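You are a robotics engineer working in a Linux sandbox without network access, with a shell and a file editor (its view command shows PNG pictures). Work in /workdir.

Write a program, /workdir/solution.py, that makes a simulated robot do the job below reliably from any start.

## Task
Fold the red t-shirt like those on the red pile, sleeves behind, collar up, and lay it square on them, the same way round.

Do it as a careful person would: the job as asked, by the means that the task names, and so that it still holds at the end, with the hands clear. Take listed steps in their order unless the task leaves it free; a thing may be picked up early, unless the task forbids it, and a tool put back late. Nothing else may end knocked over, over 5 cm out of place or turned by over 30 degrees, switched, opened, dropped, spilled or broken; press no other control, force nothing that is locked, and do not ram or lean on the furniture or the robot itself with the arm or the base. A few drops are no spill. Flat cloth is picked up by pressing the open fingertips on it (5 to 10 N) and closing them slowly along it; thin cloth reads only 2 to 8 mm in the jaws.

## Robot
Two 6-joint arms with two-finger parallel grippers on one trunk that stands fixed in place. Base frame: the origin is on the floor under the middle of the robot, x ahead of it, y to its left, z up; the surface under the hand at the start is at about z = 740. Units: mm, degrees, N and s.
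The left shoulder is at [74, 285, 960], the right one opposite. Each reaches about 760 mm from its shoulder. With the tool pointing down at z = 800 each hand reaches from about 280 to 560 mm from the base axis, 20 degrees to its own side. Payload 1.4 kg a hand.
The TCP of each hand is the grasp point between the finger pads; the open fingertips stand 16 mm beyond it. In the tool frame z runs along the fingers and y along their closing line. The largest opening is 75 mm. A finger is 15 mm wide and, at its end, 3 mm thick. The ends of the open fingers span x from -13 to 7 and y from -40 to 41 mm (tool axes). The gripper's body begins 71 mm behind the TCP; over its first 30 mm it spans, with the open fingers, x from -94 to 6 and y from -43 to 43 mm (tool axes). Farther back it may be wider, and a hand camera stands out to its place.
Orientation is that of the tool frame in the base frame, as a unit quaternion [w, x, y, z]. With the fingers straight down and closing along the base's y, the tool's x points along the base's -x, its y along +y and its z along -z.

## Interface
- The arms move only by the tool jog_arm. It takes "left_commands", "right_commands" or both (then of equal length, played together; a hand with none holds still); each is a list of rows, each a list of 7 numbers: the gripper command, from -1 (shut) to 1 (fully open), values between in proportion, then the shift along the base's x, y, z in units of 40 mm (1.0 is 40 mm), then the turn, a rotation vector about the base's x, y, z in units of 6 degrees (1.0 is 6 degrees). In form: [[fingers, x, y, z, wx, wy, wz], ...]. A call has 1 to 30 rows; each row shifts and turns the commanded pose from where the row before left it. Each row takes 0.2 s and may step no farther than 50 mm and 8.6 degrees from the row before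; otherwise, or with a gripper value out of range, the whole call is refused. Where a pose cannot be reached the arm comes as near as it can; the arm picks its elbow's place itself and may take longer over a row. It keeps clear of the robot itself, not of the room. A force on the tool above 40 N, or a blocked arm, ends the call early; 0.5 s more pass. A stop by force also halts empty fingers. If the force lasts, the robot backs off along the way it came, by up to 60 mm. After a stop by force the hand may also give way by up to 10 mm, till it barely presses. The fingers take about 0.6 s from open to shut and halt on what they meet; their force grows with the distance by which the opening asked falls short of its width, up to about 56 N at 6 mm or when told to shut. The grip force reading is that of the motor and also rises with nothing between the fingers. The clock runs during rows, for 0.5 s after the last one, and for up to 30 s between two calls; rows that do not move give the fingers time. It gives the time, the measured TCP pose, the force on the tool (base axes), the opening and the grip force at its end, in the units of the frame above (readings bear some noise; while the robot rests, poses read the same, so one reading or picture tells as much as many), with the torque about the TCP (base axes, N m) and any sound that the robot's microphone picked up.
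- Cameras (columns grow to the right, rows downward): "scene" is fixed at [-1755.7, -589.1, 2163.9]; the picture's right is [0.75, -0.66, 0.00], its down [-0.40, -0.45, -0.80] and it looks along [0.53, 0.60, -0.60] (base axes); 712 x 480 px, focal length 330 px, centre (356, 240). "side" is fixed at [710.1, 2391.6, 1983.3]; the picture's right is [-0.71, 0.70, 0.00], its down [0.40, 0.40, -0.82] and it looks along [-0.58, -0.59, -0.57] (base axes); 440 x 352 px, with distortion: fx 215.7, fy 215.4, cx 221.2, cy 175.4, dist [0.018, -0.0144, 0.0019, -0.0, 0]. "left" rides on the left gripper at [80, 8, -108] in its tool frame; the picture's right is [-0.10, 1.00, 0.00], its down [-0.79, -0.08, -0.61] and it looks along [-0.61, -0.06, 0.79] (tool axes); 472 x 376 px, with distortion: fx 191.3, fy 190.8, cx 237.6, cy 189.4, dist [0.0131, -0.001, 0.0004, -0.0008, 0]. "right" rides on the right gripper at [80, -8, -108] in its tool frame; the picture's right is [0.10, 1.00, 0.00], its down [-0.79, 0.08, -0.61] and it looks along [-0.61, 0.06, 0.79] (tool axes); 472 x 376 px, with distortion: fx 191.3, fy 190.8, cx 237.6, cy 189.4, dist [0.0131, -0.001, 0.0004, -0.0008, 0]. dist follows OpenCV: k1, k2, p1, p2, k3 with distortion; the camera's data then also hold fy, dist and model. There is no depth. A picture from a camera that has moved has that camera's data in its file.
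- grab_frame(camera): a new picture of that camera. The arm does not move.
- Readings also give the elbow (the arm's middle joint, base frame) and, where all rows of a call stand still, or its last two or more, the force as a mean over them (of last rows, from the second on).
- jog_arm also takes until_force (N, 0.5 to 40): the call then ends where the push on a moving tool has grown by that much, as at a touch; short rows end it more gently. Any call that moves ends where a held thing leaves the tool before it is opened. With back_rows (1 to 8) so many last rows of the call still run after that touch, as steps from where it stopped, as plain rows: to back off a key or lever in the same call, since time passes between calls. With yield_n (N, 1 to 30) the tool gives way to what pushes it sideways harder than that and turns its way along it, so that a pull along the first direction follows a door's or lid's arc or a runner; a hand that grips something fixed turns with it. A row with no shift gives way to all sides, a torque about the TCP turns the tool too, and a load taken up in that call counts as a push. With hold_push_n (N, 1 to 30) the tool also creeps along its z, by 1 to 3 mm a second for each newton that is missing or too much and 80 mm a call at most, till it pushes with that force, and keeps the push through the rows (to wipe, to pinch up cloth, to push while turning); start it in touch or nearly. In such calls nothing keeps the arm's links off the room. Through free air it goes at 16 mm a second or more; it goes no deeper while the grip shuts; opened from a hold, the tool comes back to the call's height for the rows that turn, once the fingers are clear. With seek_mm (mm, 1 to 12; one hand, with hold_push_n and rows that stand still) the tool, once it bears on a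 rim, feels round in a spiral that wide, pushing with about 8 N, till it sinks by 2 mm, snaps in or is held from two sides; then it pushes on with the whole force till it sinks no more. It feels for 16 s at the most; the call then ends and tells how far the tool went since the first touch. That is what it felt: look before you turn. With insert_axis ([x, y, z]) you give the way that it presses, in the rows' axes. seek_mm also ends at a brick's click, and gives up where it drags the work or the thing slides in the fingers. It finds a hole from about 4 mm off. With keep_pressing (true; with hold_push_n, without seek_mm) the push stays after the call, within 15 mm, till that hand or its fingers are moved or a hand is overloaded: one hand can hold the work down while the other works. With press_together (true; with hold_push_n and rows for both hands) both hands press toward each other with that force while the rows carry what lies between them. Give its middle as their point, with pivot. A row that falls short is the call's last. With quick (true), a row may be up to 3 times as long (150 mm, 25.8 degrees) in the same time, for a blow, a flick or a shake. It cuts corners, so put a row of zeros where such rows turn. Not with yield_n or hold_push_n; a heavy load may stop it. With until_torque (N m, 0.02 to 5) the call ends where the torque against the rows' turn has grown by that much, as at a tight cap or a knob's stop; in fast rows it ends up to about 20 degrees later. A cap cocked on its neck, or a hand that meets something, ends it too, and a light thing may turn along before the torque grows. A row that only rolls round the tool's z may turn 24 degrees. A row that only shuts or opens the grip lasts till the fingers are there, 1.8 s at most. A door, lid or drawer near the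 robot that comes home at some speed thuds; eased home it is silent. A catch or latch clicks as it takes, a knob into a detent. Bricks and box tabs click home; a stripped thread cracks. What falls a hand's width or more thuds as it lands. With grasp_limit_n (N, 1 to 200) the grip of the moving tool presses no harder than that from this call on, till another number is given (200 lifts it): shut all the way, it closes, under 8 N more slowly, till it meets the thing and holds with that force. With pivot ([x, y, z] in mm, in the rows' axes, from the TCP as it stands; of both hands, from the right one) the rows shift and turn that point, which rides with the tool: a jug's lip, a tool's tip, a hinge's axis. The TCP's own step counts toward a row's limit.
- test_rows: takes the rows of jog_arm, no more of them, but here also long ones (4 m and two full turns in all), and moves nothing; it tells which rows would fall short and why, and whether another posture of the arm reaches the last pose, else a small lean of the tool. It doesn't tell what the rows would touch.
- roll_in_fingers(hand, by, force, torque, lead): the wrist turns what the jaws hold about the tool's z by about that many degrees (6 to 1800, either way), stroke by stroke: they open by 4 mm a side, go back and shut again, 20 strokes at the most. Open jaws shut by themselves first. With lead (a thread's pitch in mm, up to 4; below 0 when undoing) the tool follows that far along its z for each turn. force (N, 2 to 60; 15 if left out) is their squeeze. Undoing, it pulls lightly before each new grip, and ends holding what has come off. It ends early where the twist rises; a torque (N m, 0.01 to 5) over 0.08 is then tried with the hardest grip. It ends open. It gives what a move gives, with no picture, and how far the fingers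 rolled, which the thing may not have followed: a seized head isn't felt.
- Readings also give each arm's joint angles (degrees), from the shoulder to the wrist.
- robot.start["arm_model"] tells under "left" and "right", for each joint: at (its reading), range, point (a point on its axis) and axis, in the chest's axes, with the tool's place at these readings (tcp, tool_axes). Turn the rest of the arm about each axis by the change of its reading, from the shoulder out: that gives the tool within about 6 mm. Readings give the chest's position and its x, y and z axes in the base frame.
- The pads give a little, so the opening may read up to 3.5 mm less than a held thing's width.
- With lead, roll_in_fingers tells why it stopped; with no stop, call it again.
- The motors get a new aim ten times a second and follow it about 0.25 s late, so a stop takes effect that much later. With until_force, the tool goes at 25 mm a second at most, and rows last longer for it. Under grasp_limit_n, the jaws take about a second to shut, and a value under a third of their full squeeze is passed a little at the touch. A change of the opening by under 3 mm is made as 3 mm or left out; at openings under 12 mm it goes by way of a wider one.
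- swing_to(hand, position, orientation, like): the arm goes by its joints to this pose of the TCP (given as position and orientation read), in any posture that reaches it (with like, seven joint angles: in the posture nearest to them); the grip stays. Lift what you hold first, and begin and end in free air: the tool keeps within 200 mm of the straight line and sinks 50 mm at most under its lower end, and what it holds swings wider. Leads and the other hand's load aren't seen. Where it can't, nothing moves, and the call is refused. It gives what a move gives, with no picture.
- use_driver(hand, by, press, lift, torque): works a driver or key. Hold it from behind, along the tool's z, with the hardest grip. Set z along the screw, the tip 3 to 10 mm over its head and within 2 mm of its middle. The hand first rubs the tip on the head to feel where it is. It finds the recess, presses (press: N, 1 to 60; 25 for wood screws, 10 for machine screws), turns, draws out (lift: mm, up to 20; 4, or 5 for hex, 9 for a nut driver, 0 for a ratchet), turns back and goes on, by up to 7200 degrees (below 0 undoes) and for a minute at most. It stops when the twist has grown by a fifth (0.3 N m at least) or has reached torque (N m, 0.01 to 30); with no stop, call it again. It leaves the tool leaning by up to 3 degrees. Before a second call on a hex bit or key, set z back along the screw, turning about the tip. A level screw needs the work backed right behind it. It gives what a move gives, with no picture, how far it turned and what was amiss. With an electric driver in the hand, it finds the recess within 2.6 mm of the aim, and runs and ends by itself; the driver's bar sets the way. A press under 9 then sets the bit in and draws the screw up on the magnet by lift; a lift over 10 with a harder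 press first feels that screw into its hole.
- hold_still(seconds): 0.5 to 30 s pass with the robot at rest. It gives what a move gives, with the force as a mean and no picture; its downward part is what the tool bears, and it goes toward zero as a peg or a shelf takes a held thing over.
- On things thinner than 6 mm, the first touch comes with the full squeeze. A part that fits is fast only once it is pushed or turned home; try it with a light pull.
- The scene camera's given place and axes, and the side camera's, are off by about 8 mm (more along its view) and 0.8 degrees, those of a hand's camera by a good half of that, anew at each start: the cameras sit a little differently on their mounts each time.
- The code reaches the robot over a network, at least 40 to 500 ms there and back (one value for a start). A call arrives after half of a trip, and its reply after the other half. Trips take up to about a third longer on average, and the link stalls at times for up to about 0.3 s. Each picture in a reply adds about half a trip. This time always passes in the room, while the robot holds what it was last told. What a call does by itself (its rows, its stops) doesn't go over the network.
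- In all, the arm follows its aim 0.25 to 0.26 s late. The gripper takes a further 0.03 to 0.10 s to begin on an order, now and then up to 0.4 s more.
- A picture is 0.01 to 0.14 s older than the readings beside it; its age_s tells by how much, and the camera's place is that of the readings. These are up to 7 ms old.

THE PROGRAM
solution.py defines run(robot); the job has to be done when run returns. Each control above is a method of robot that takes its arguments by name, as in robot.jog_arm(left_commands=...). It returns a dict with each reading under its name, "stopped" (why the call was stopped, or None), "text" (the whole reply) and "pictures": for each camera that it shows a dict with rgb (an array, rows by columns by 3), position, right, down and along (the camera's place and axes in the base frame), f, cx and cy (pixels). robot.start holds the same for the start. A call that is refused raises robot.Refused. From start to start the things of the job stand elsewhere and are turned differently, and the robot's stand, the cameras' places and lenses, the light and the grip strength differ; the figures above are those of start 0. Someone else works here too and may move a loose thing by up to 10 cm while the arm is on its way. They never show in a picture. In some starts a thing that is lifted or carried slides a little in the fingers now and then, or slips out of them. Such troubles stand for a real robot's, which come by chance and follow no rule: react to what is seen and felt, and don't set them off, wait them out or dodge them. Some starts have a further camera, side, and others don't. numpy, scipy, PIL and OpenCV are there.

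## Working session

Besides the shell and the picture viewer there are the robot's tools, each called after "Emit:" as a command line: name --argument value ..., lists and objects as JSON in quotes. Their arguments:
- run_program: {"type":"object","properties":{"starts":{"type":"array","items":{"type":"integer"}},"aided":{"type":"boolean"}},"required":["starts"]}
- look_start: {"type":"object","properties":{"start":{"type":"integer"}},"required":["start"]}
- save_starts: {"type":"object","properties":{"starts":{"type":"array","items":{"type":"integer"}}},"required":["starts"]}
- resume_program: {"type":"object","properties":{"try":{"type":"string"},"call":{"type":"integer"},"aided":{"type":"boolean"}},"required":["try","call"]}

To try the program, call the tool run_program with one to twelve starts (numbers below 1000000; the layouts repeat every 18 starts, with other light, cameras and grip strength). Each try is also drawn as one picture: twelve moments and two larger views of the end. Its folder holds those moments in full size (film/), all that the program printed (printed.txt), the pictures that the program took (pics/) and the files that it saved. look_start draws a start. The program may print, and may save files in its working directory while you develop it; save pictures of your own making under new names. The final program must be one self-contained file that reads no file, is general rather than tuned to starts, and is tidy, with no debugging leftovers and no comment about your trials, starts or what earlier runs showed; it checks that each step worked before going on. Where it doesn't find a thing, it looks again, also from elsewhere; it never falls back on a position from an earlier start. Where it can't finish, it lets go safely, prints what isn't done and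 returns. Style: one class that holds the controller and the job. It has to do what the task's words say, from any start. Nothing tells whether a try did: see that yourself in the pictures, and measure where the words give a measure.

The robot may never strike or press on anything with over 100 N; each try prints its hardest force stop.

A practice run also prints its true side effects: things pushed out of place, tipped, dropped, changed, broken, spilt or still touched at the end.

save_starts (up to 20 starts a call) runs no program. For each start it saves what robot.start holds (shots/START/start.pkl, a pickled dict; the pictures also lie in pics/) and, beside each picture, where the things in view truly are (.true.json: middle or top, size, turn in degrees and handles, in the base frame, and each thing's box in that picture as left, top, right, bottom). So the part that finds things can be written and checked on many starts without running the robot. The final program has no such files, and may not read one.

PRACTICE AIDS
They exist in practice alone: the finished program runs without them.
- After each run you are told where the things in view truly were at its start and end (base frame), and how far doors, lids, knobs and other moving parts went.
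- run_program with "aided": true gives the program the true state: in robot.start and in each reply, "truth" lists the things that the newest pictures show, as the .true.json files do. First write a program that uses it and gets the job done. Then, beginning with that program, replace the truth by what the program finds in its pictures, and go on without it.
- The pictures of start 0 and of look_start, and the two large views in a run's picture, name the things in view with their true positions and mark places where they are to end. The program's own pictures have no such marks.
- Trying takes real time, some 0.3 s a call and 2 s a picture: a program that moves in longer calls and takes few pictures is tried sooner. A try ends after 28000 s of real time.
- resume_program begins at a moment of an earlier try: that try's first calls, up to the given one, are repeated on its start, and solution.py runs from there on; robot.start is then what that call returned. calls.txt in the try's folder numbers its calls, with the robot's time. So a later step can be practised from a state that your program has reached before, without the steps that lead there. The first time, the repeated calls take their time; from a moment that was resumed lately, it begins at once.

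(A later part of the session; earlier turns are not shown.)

View /workdir/v/scenes0.png

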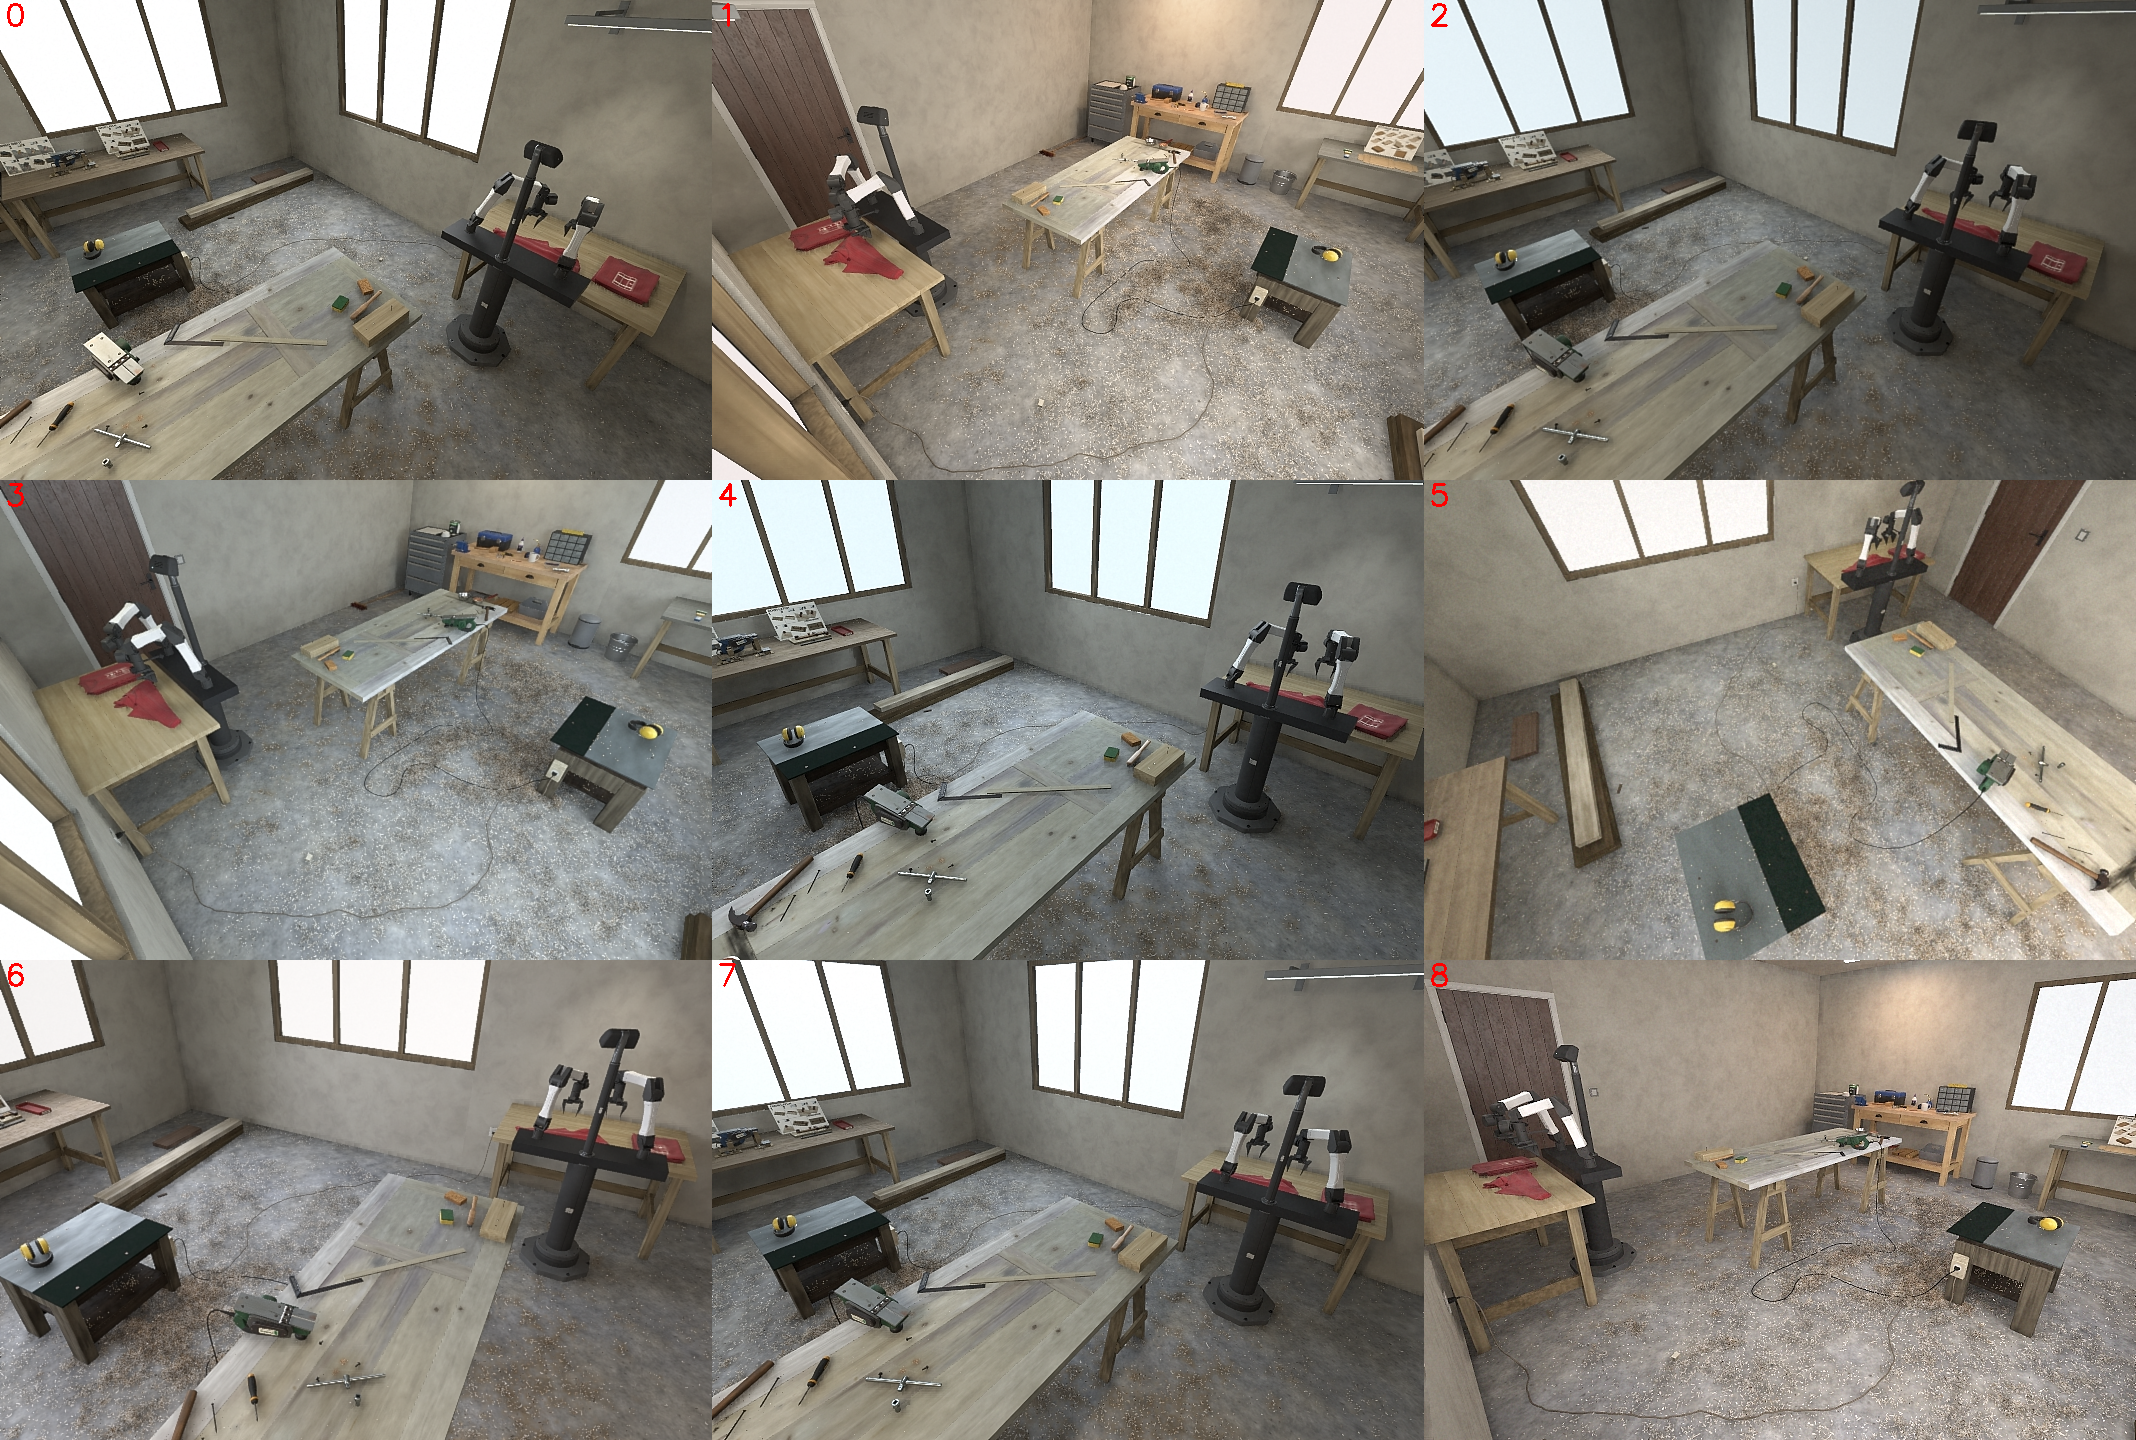

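View /workdir/v/hands.png

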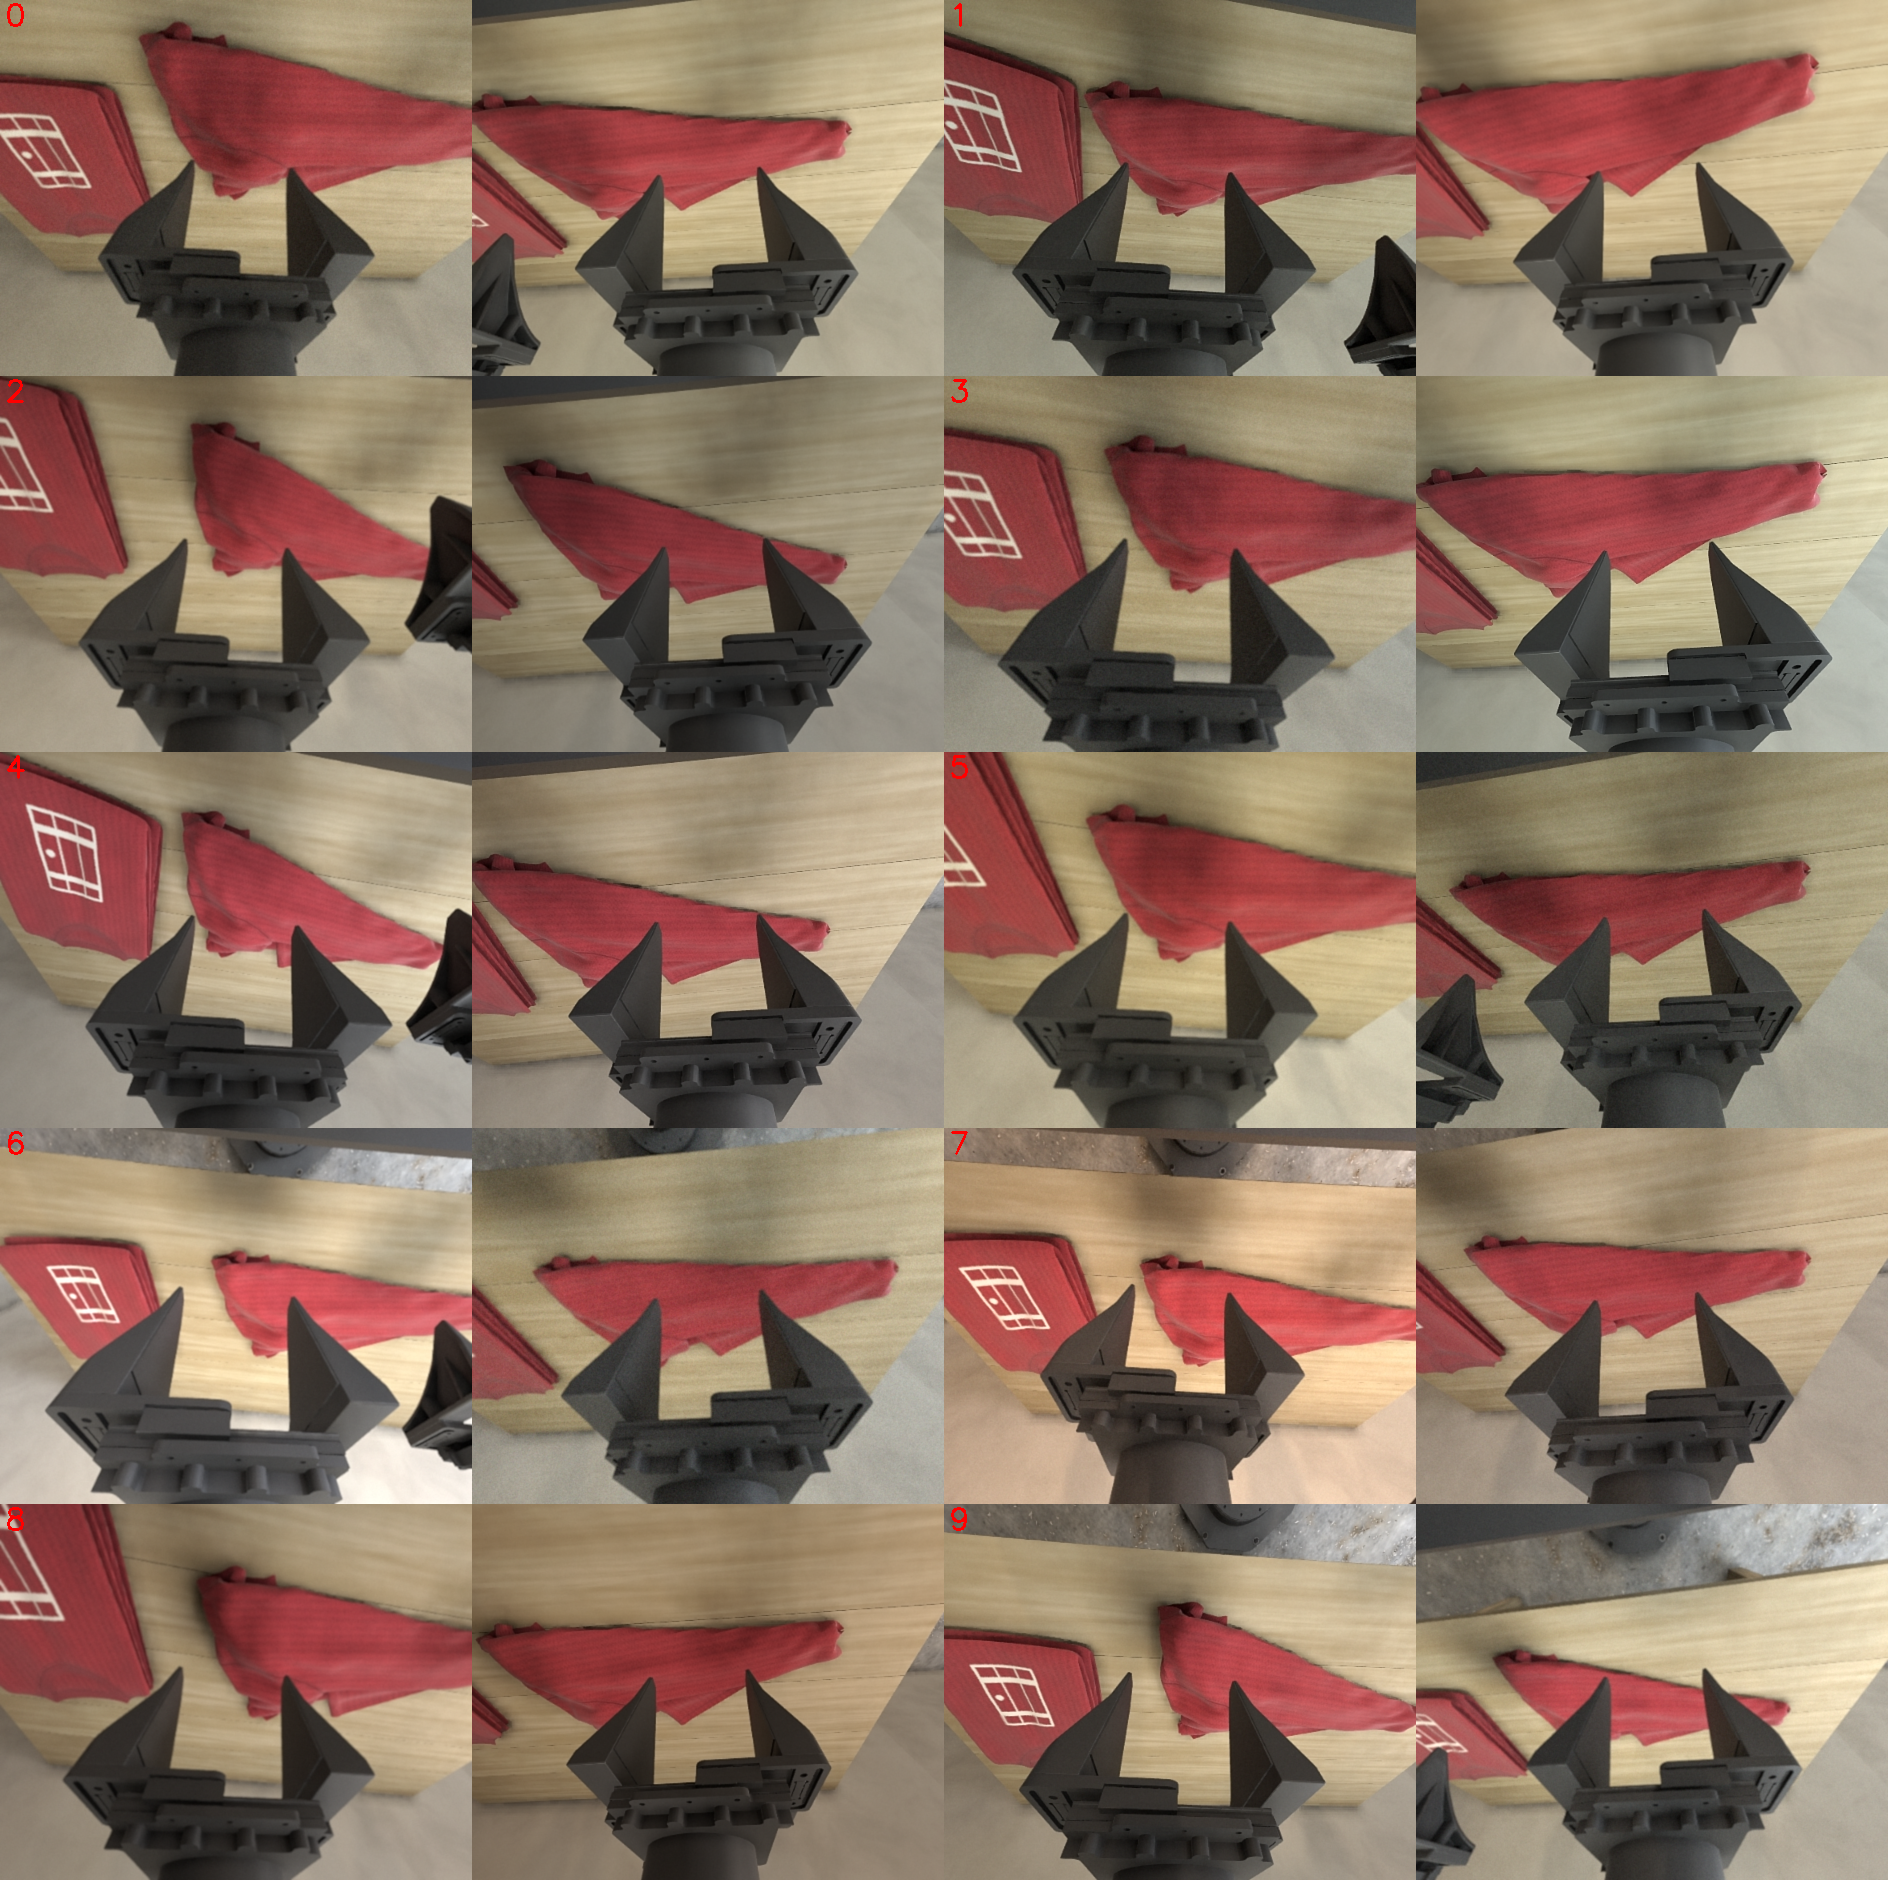

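```bash
cd /workdir; mkdir -p dev; cat > dev/kin.py <<'EOF'
import numpy as np
from scipy.spatial.transform import Rotation as Rot
def rotm(axis,a):
    x,y,z=axis; c,s=np.cos(a),np.sin(a); C=1-c
    return np.array([[c+x*x*C,x*y*C-z*s,x*z*C+y*s],[y*x*C+z*s,c+y*y*C,y*z*C-x*s],[z*x*C-y*s,z*y*C+x*s,c+z*z*C]])
class Arm:
    def __init__(s,m,chest):
        k=[0,1,3,4,5,6]
        s.at=np.radians(np.array(m['at'])[k]); s.rng=np.radians(np.array(m['range'])[k])
        s.pt=np.array(m['point'])[k]+chest; a=np.array(m['axis'])[k]; s.ax=a/np.linalg.norm(a,axis=1)[:,None]
        s.tcp=np.array(m['tcp'])+chest; s.R0=Rot.from_matrix(np.array(m['tool_axes']).T).as_matrix()
    def fk(s,q,full=False):
        R=np.eye(3);t=np.zeros(3);P=[];A=[]
        for i in range(6):
            P.append(R@s.pt[i]+t);A.append(R@s.ax[i])
            Ri=rotm(s.ax[i],q[i]-s.at[i]); t=t+R@(s.pt[i]-Ri@s.pt[i]); R=R@Ri
        p=R@s.tcp+t; Rt=R@s.R0
        return (p,Rt,np.array(P),np.array(A)) if full else (p,Rt)
    def ik(s,p,R,q=None,it=40):
        q=s.at.copy() if q is None else q.copy()
        for _ in range(it):
            pp,RR,P,A=s.fk(q,True)
            e=np.r_[p-pp,200*Rot.from_matrix(R@RR.T).as_rotvec()]
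            if np.abs(e).max()<0.05: break
            J=np.vstack([np.cross(A,pp-P).T,200*A.T])
            d=J.T@np.linalg.solve(J@J.T+100*np.eye(6),e)
            d*=min(1,0.5/np.abs(d).max())
            q=np.clip(q+d,s.rng[:,0],s.rng[:,1])
        return q,np.linalg.norm(e)
DOWN=np.diag([-1.,1,-1])
def tool(yaw=0,pitch=0,head=None):
    head=yaw if head is None else head
    h=np.radians(head)
    return rotm([-np.sin(h),np.cos(h),0],-np.radians(pitch))@rotm([0,0,1],np.radians(yaw))@DOWN
EOF
cd dev; python3 -c "
from kin import *
import pickle
s=pickle.load(open('../shots/0/start.pkl','rb'))
a=Arm(s['arm_model']['left'],np.array([0,0,960.]))
print(a.fk(a.at))
for z in (756,800,900,1000,1100,1200,1300,1400,1500):
  out=[]
  for pitch in (-30,-15,0,15,30,45,60,90):
    ok=[];q=None
    for r in range(60,800,10):
        q,e=a.ik(np.array([60+r,300,z]),tool(0,pitch),None)
        if e<1: ok.append(r)
    out.append((pitch,min(ok),max(ok)) if ok else None)
  print(z,out)
"
```

```text
(array([272.5,  29.1, 965. ]), array([[-9.99966916e-01,  2.90028404e-03,  7.59974855e-03],
       [ 2.89990405e-03,  9.99995793e-01, -6.10186259e-05],
       [-7.59989355e-03, -3.89780655e-05, -9.99971120e-01]]))
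756 [(-30, 60, 350), (-15, 60, 420), (0, 60, 490), (15, 120, 550), (30, 190, 610), (45, 250, 670), (60, 320, 720), (90, 580, 750)]
800 [(-30, 60, 340), (-15, 60, 420), (0, 60, 480), (15, 60, 550), (30, 150, 610), (45, 240, 670), (60, 300, 720), (90, 560, 760)]
900 [(-30, 60, 260), (-15, 60, 360), (0, 60, 450), (15, 60, 520), (30, 60, 590), (45, 110, 650), (60, 180, 710), (90, 470, 770)]
1000 [None, None, (0, 90, 350), (15, 70, 460), (30, 60, 540), (45, 60, 610), (60, 110, 680), (90, 240, 770)]
1100 [None, None, None, None, (30, 120, 460), (45, 70, 540), (60, 80, 620), (90, 180, 740)]
1200 [None, None, None, None, None, (45, 170, 420), (60, 80, 530), (90, 70, 690)]
1300 [None, None, None, None, None, None, (60, 240, 330), (90, 60, 600)]
1400 [None, None, None, None, None, None, None, (90, 130, 440)]
1500 [None, None, None, None, None, None, None, None]
```

```bash
cd /workdir; cat > dev/exp1.py <<'EOF'
import time,pickle,os
def quat2R(q): return Rot.from_quat([q[1],q[2],q[3],q[0]]).as_matrix()
class C:
    def __init__(s,robot):
        s.r=robot; s.last=robot.start; s.g={'left':1,'right':1}; s.log=[]
    def pose(s,h): return np.array(s.last[h+'_position']),quat2R(s.last[h+'_orientation'])
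    def go(s,step=40,**t):
        n=1;d={}
        for h,(p,R) in t.items():
            p0,R0=s.pose(h); dp=np.array(p)-p0; dr=np.degrees(Rot.from_matrix(R@R0.T).as_rotvec())
            d[h]=(dp,dr); n=max(n,int(np.ceil(max(np.linalg.norm(dp)/step,np.linalg.norm(dr)/8))))
        kw={h+'_commands':[[s.g[h],*(dp/n/40),*(dr/n/6)]]*n for h,(dp,dr) in d.items()}
        t0=time.time()
        s.last=s.r.jog_arm(**kw); s.log.append(s.last)
        print('go',n,round(time.time()-t0,1),s.last['time'],s.last['stopped'],list(s.last.get('pictures',{})),{h:np.round(s.pose(h)[0]-t[h][0],1) for h in t})
    def grab(s,c):
        t0=time.time(); r=s.r.grab_frame(camera=c); s.log.append(r); print('grab',round(time.time()-t0,1),r.get('time'),list(r))
        return r
def run(robot):
    print(os.getcwd(),os.listdir('.'),[m for m in dir(robot) if not m.startswith('_')])
    c=C(robot)
    c.go(left=([330,200,1010],tool(0,0)),right=([330,-200,1010],tool(0,0)))
    print(c.last['text'])
    c.grab('left');c.grab('right')
    c.go(left=([260,150,1060],tool(0,15)),right=([260,-450,1060],tool(0,15)))
    c.grab('left');c.grab('right')
    c.go(left=([380,400,1000],tool(0,0)),right=([380,-450,1000],tool(0,0)))
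    c.grab('left');c.grab('right')
    c.go(left=([380,100,930],tool(0,-10)),right=([380,-250,930],tool(0,-10)))
    c.grab('left');c.grab('right')
    pickle.dump(c.log,open('log.pkl','wb'))
EOF
cat dev/kin.py dev/exp1.py > solution.py
```

```text
(no output)
```

Emit:
run_program --starts '[0]' --aided true

```text
start 0: the program ran to its end; ended at 9 s after 12 calls; force stops 0; side effects: none; picture: runs/002_start0/film.png
truly, at the start (base frame, mm): red t-shirt middle [386.0, -118.0, 756.0], its own corners (two of the hem, then the upper outer ends) [[383.0, 272.0, 743.0], [523.0, -69.0, 742.0], [523.0, -199.0, 741.0], [453.0, -269.0, 741.0]], the middle of its top edge [242.0, -311.0, 746.0], 33% lying open; folded red t-shirt middle [495.0, -555.0, 769.0], turned -88.0 degrees; folded red t-shirt middle [500.0, -550.0, 749.0], turned -90.0 degrees
truly, at the end (base frame, mm): red t-shirt middle [386.0, -118.0, 756.0], its own corners (two of the hem, then the upper outer ends) [[383.0, 272.0, 743.0], [523.0, -69.0, 742.0], [523.0, -199.0, 741.0], [453.0, -269.0, 741.0]], the middle of its top edge [242.0, -311.0, 746.0], 33% lying open; folded red t-shirt middle [495.0, -555.0, 769.0], turned -88.0 degrees; folded red t-shirt middle [500.0, -550.0, 749.0], turned -90.0 degrees
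/workdir/runs/002_start0 ['.link', 'solution.py', 'printed.txt', 'pics'] ['Refused', 'start']
go 5 1.6 1.6 None [] {'left': array([-0.9,  2. , -4.2]), 'right': array([-0.9,  0.1,  0.6])}
time: 1.6
left_position: [329.1, 202.0, 1005.8]
left_orientation: [-0.002, -0.001, 1.0, 0.005]
left_force: [2.8, -0.4, 0.2]
left_torque: [0.03, -0.02, 0.03]
left_gripper_width: 75.0
left_grasp_force: 0.2
left_joint angles: [17.6, 13.0, 0.0, 84.3, 83.1, 90.5, 17.7]
left_elbow: [135.0, 276.1, 1217.0]
right_position: [329.1, -199.9, 1010.6]
right_orientation: [0.003, 0.001, 1.0, 0.001]
right_force: [-5.1, -3.4, -3.5]
right_torque: [0.09, -0.04, 0.0]
right_gripper_width: 75.0
right_grasp_force: 0.1
right_joint angles: [17.7, 12.6, 0.0, 83.6, 83.5, 90.0, 17.8]
right_elbow: [133.9, -276.0, 1217.8]
left joints allow a turn about the tool's z of: [140.0, -100.0]
right joints allow a turn about the tool's z of: [100.0, -140.0]
chest position: [-0.0, 0.0, 960.0]
chest axes: [[1.0, 0.0, 0.0], [0.0, 1.0, 0.0], [0.0, 0.0, 1.0]]
grab 1.4 None ['stopped', 'text', 'taken', 'truth', 'pictures']
grab 1.0 None ['stopped', 'text', 'taken', 'truth', 'pictures']
go 7 2.0 3.9 None [] {'left': array([ 1.1, -2.5,  3.5]), 'right': array([2.3, 0.4, 0.6])}
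grab 1.1 None ['stopped', 'text', 'taken', 'truth', 'pictures']
grab 1.1 None ['stopped', 'text', 'taken', 'truth', 'pictures']
go 8 2.3 6.2 None [] {'left': array([-1. ,  0.9,  1.3]), 'right': array([-2.3,  0.5, -0.9])}
grab 1.5 None ['stopped', 'text', 'taken', 'truth', 'pictures']
grab 0.9 None ['stopped', 'text', 'taken', 'truth', 'pictures']
go 8 2.4 8.6 None [] {'left': array([ 0.9, -0.3, -0.3]), 'right': array([-0.6, -1.4,  0.2])}
grab 1.0 None ['stopped', 'text', 'taken', 'truth', 'pictures']
grab 0.9 None ['stopped', 'text', 'taken', 'truth', 'pictures']
```

```bash
cd /workdir; ls -laR runs | head -80; cat runs/002_start0/calls.txt
```

```text
runs:
total 12
drwxr-xr-x 3 agent agent 4096 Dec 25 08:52 .
drwxr-xr-x 8 agent agent 4096 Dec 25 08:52 ..
drwxr-xr-x 4 agent agent 4096 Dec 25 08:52 002_start0

runs/002_start0:
total 5216
drwxr-xr-x 4 agent agent    4096 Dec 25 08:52 .
drwxr-xr-x 3 agent agent    4096 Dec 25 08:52 ..
-rw-r--r-- 1 agent agent     219 Jan  1  1970 calls.txt
drwxr-xr-x 2 agent agent    4096 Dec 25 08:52 film
-rw-r--r-- 1 agent agent 1029217 Jan  1  1970 film.png
-rw-r--r-- 1 agent agent 4279580 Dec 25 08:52 log.pkl
drwxr-xr-x 2 agent agent    4096 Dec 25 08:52 pics
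-rw-r--r-- 1 agent agent    1802 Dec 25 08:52 printed.txt
-rw-r--r-- 1 agent agent    3346 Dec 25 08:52 solution.py

runs/002_start0/film:
total 3440
drwxr-xr-x 2 agent agent   4096 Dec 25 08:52 .
drwxr-xr-x 4 agent agent   4096 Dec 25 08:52 ..
-rw-r--r-- 1 agent agent 313732 Jan  1  1970 00_0s.png
-rw-r--r-- 1 agent agent 313732 Jan  1  1970 01_0s.png
-rw-r--r-- 1 agent agent 313732 Jan  1  1970 02_0s.png
-rw-r--r-- 1 agent agent 267117 Jan  1  1970 03_6s.png
-rw-r--r-- 1 agent agent 267117 Jan  1  1970 04_6s.png
-rw-r--r-- 1 agent agent 267117 Jan  1  1970 05_6s.png
-rw-r--r-- 1 agent agent 267117 Jan  1  1970 06_6s.png
-rw-r--r-- 1 agent agent 267117 Jan  1  1970 07_6s.png
-rw-r--r-- 1 agent agent 267117 Jan  1  1970 08_6s.png
-rw-r--r-- 1 agent agent 313463 Jan  1  1970 09_9s.png
-rw-r--r-- 1 agent agent 313463 Jan  1  1970 10_9s.png
-rw-r--r-- 1 agent agent 313463 Jan  1  1970 11_9s.png

runs/002_start0/pics:
total 3132
drwxr-xr-x 2 agent agent   4096 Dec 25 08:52 .
drwxr-xr-x 4 agent agent   4096 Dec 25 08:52 ..
-rw-r--r-- 1 agent agent    273 Jan  1  1970 000_left.json
-rw-r--r-- 1 agent agent 209031 Jan  1  1970 000_left.png
-rw-r--r-- 1 agent agent    273 Jan  1  1970 000_right.json
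-rw-r--r-- 1 agent agent 258359 Jan  1  1970 000_right.png
-rw-r--r-- 1 agent agent    198 Jan  1  1970 000_scene.json
-rw-r--r-- 1 agent agent 521332 Jan  1  1970 000_scene.png
-rw-r--r-- 1 agent agent    270 Jan  1  1970 000_side.json
-rw-r--r-- 1 agent agent 259206 Jan  1  1970 000_side.png
-rw-r--r-- 1 agent agent    275 Jan  1  1970 002_left.json
-rw-r--r-- 1 agent agent 209285 Jan  1  1970 002_left.png
-rw-r--r-- 1 agent agent    273 Jan  1  1970 003_right.json
-rw-r--r-- 1 agent agent 257723 Jan  1  1970 003_right.png
-rw-r--r-- 1 agent agent    275 Jan  1  1970 005_left.json
-rw-r--r-- 1 agent agent 209490 Jan  1  1970 005_left.png
-rw-r--r-- 1 agent agent    274 Jan  1  1970 006_right.json
-rw-r--r-- 1 agent agent 256633 Jan  1  1970 006_right.png
-rw-r--r-- 1 agent agent    274 Jan  1  1970 009_left.json
-rw-r--r-- 1 agent agent 215463 Jan  1  1970 009_left.png
-rw-r--r-- 1 agent agent    274 Jan  1  1970 010_right.json
-rw-r--r-- 1 agent agent 255762 Jan  1  1970 010_right.png
-rw-r--r-- 1 agent agent    276 Jan  1  1970 012_left.json
-rw-r--r-- 1 agent agent 205529 Jan  1  1970 012_left.png
-rw-r--r-- 1 agent agent    274 Jan  1  1970 013_right.json
-rw-r--r-- 1 agent agent 259678 Jan  1  1970 013_right.png
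1 1.6 s jog_arm
2 1.7 s grab_frame
3 1.8 s grab_frame
4 3.9 s jog_arm
5 3.9 s grab_frame
6 4.0 s grab_frame
7 6.2 s jog_arm
8 6.3 s grab_frame
9 6.3 s grab_frame
10 8.6 s jog_arm
11 8.7 s grab_frame
12 8.8 s grab_frame
```

View /workdir/runs/002_start0/film.png

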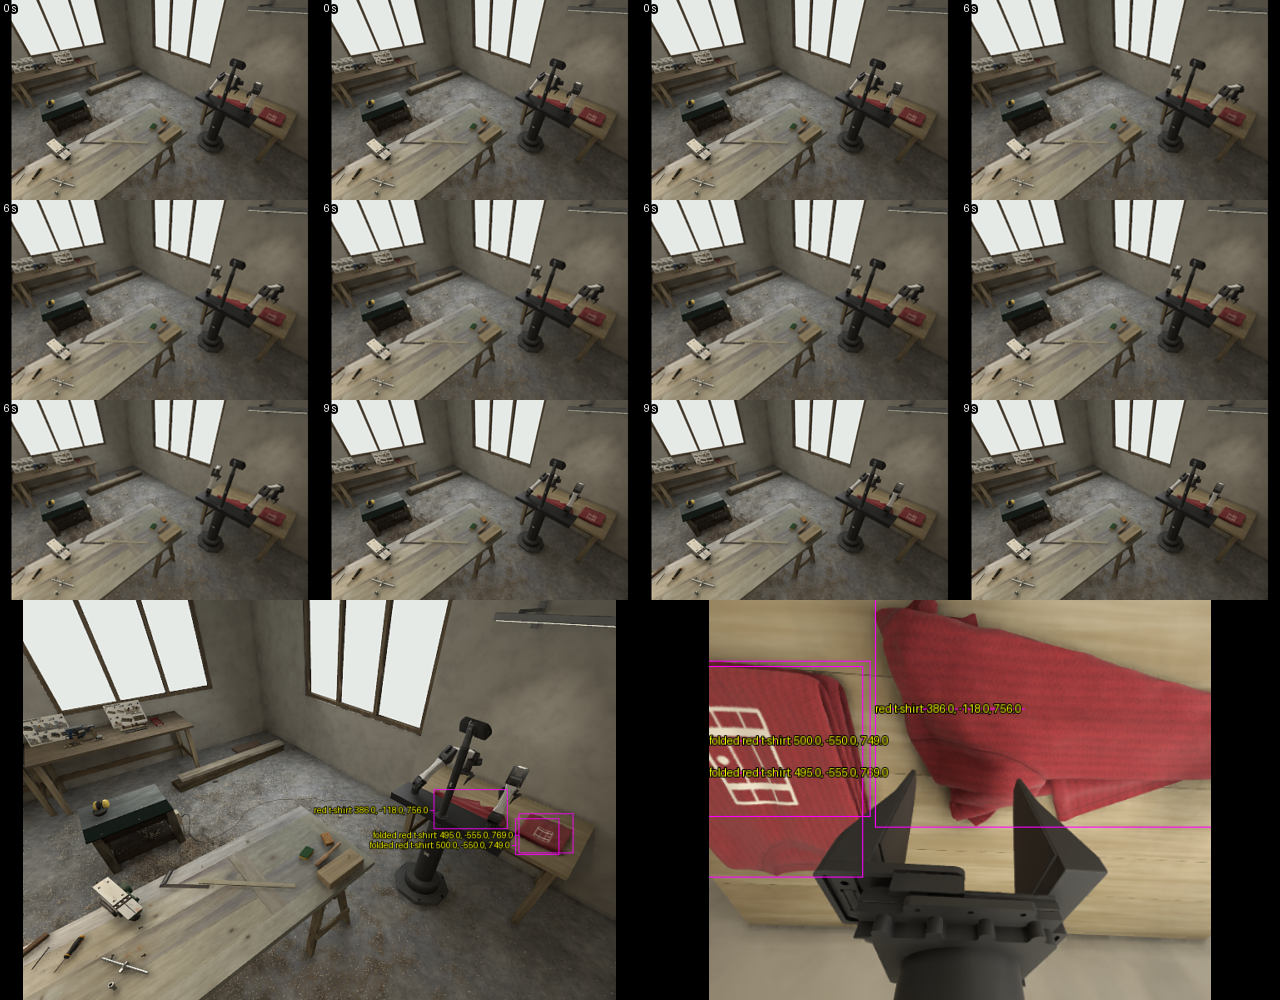

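```bash
cd /workdir; cat > dev/vis.py <<'EOF'
import numpy as np,cv2,pickle,json,glob,os
def proj(c,P):
    d=P-np.array(c['position']); x=d@np.array(c['right']);y=d@np.array(c['down']);z=d@np.array(c['along'])
    bad=z<1; z=np.where(bad,1,z); x=x/z;y=y/z
    k=c.get('dist',[0]*5); r2=np.minimum(x*x+y*y,4); f=1+k[0]*r2+k[1]*r2*r2+k[4]*r2**3
    xd=x*f+2*k[2]*x*y+k[3]*(r2+2*x*x); yd=y*f+k[2]*(r2+2*y*y)+2*k[3]*x*y
    u=c['cx']+c['f']*xd; v=c['cy']+c.get('fy',c['f'])*yd
    return np.where(bad,-1e4,u),np.where(bad,-1e4,v)
def ortho(c,z=740,res=2.,X=(0,1000),Y=(-900,900)):
    xs=np.arange(X[1],X[0],-res);ys=np.arange(Y[1],Y[0],-res)
    P=np.stack(np.broadcast_arrays(xs[:,None],ys[None,:],z),-1).astype(float)
    u,v=proj(c,P)
    im=cv2.remap(c['rgb'],(u-.5).astype('f4'),(v-.5).astype('f4'),cv2.INTER_LINEAR)
    return im
def grid(im,res=2.,X=(0,1000),Y=(-900,900)):
    im=im.copy()
    for x in range(int(np.ceil(X[0]/100)*100),X[1],100):
        for y in range(int(np.ceil(Y[0]/100)*100),Y[1],100):
            p=(int((Y[1]-y)/res),int((X[1]-x)/res)); cv2.circle(im,p,1 if y else 2,(0,0,255),-1)
            if y==0: cv2.putText(im,str(x),p,0,.3,(0,0,255))
            if x==int(np.ceil(X[0]/100)*100)+100: cv2.putText(im,str(y),p,0,.3,(0,0,255))
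    return im
def load(path):
    c=json.load(open(path.replace('.png','.json'))); c['rgb']=cv2.imread(path)[...,::-1].copy(); return c
def sheet(ims,cols,path,labels=None):
    h=max(i.shape[0] for i in ims);w=max(i.shape[1] for i in ims); rows=-(-len(ims)//cols)
    g=np.zeros((rows*h,cols*w,3),'u1')
    for k,i in enumerate(ims):
        if i.ndim==2: i=np.dstack([i]*3)
        i=np.ascontiguousarray(i).copy()
        if labels: cv2.putText(i,str(labels[k]),(4,16),0,.55,(0,0,0),3);cv2.putText(i,str(labels[k]),(4,16),0,.55,(255,255,0),1)
        g[k//cols*h:k//cols*h+i.shape[0],k%cols*w:k%cols*w+i.shape[1]]=i
    cv2.imwrite(path,g[...,::-1])
EOF
cd dev; python3 -c "
from vis import *
fs=sorted(glob.glob('../runs/002_start0/pics/0*.png'))[4:]
cs=[load(f) for f in fs]
sheet([grid(ortho(c)) for c in cs],2,'../v/a.png',[os.path.basename(f) for f in fs])
"
```

```text
(no output)
```

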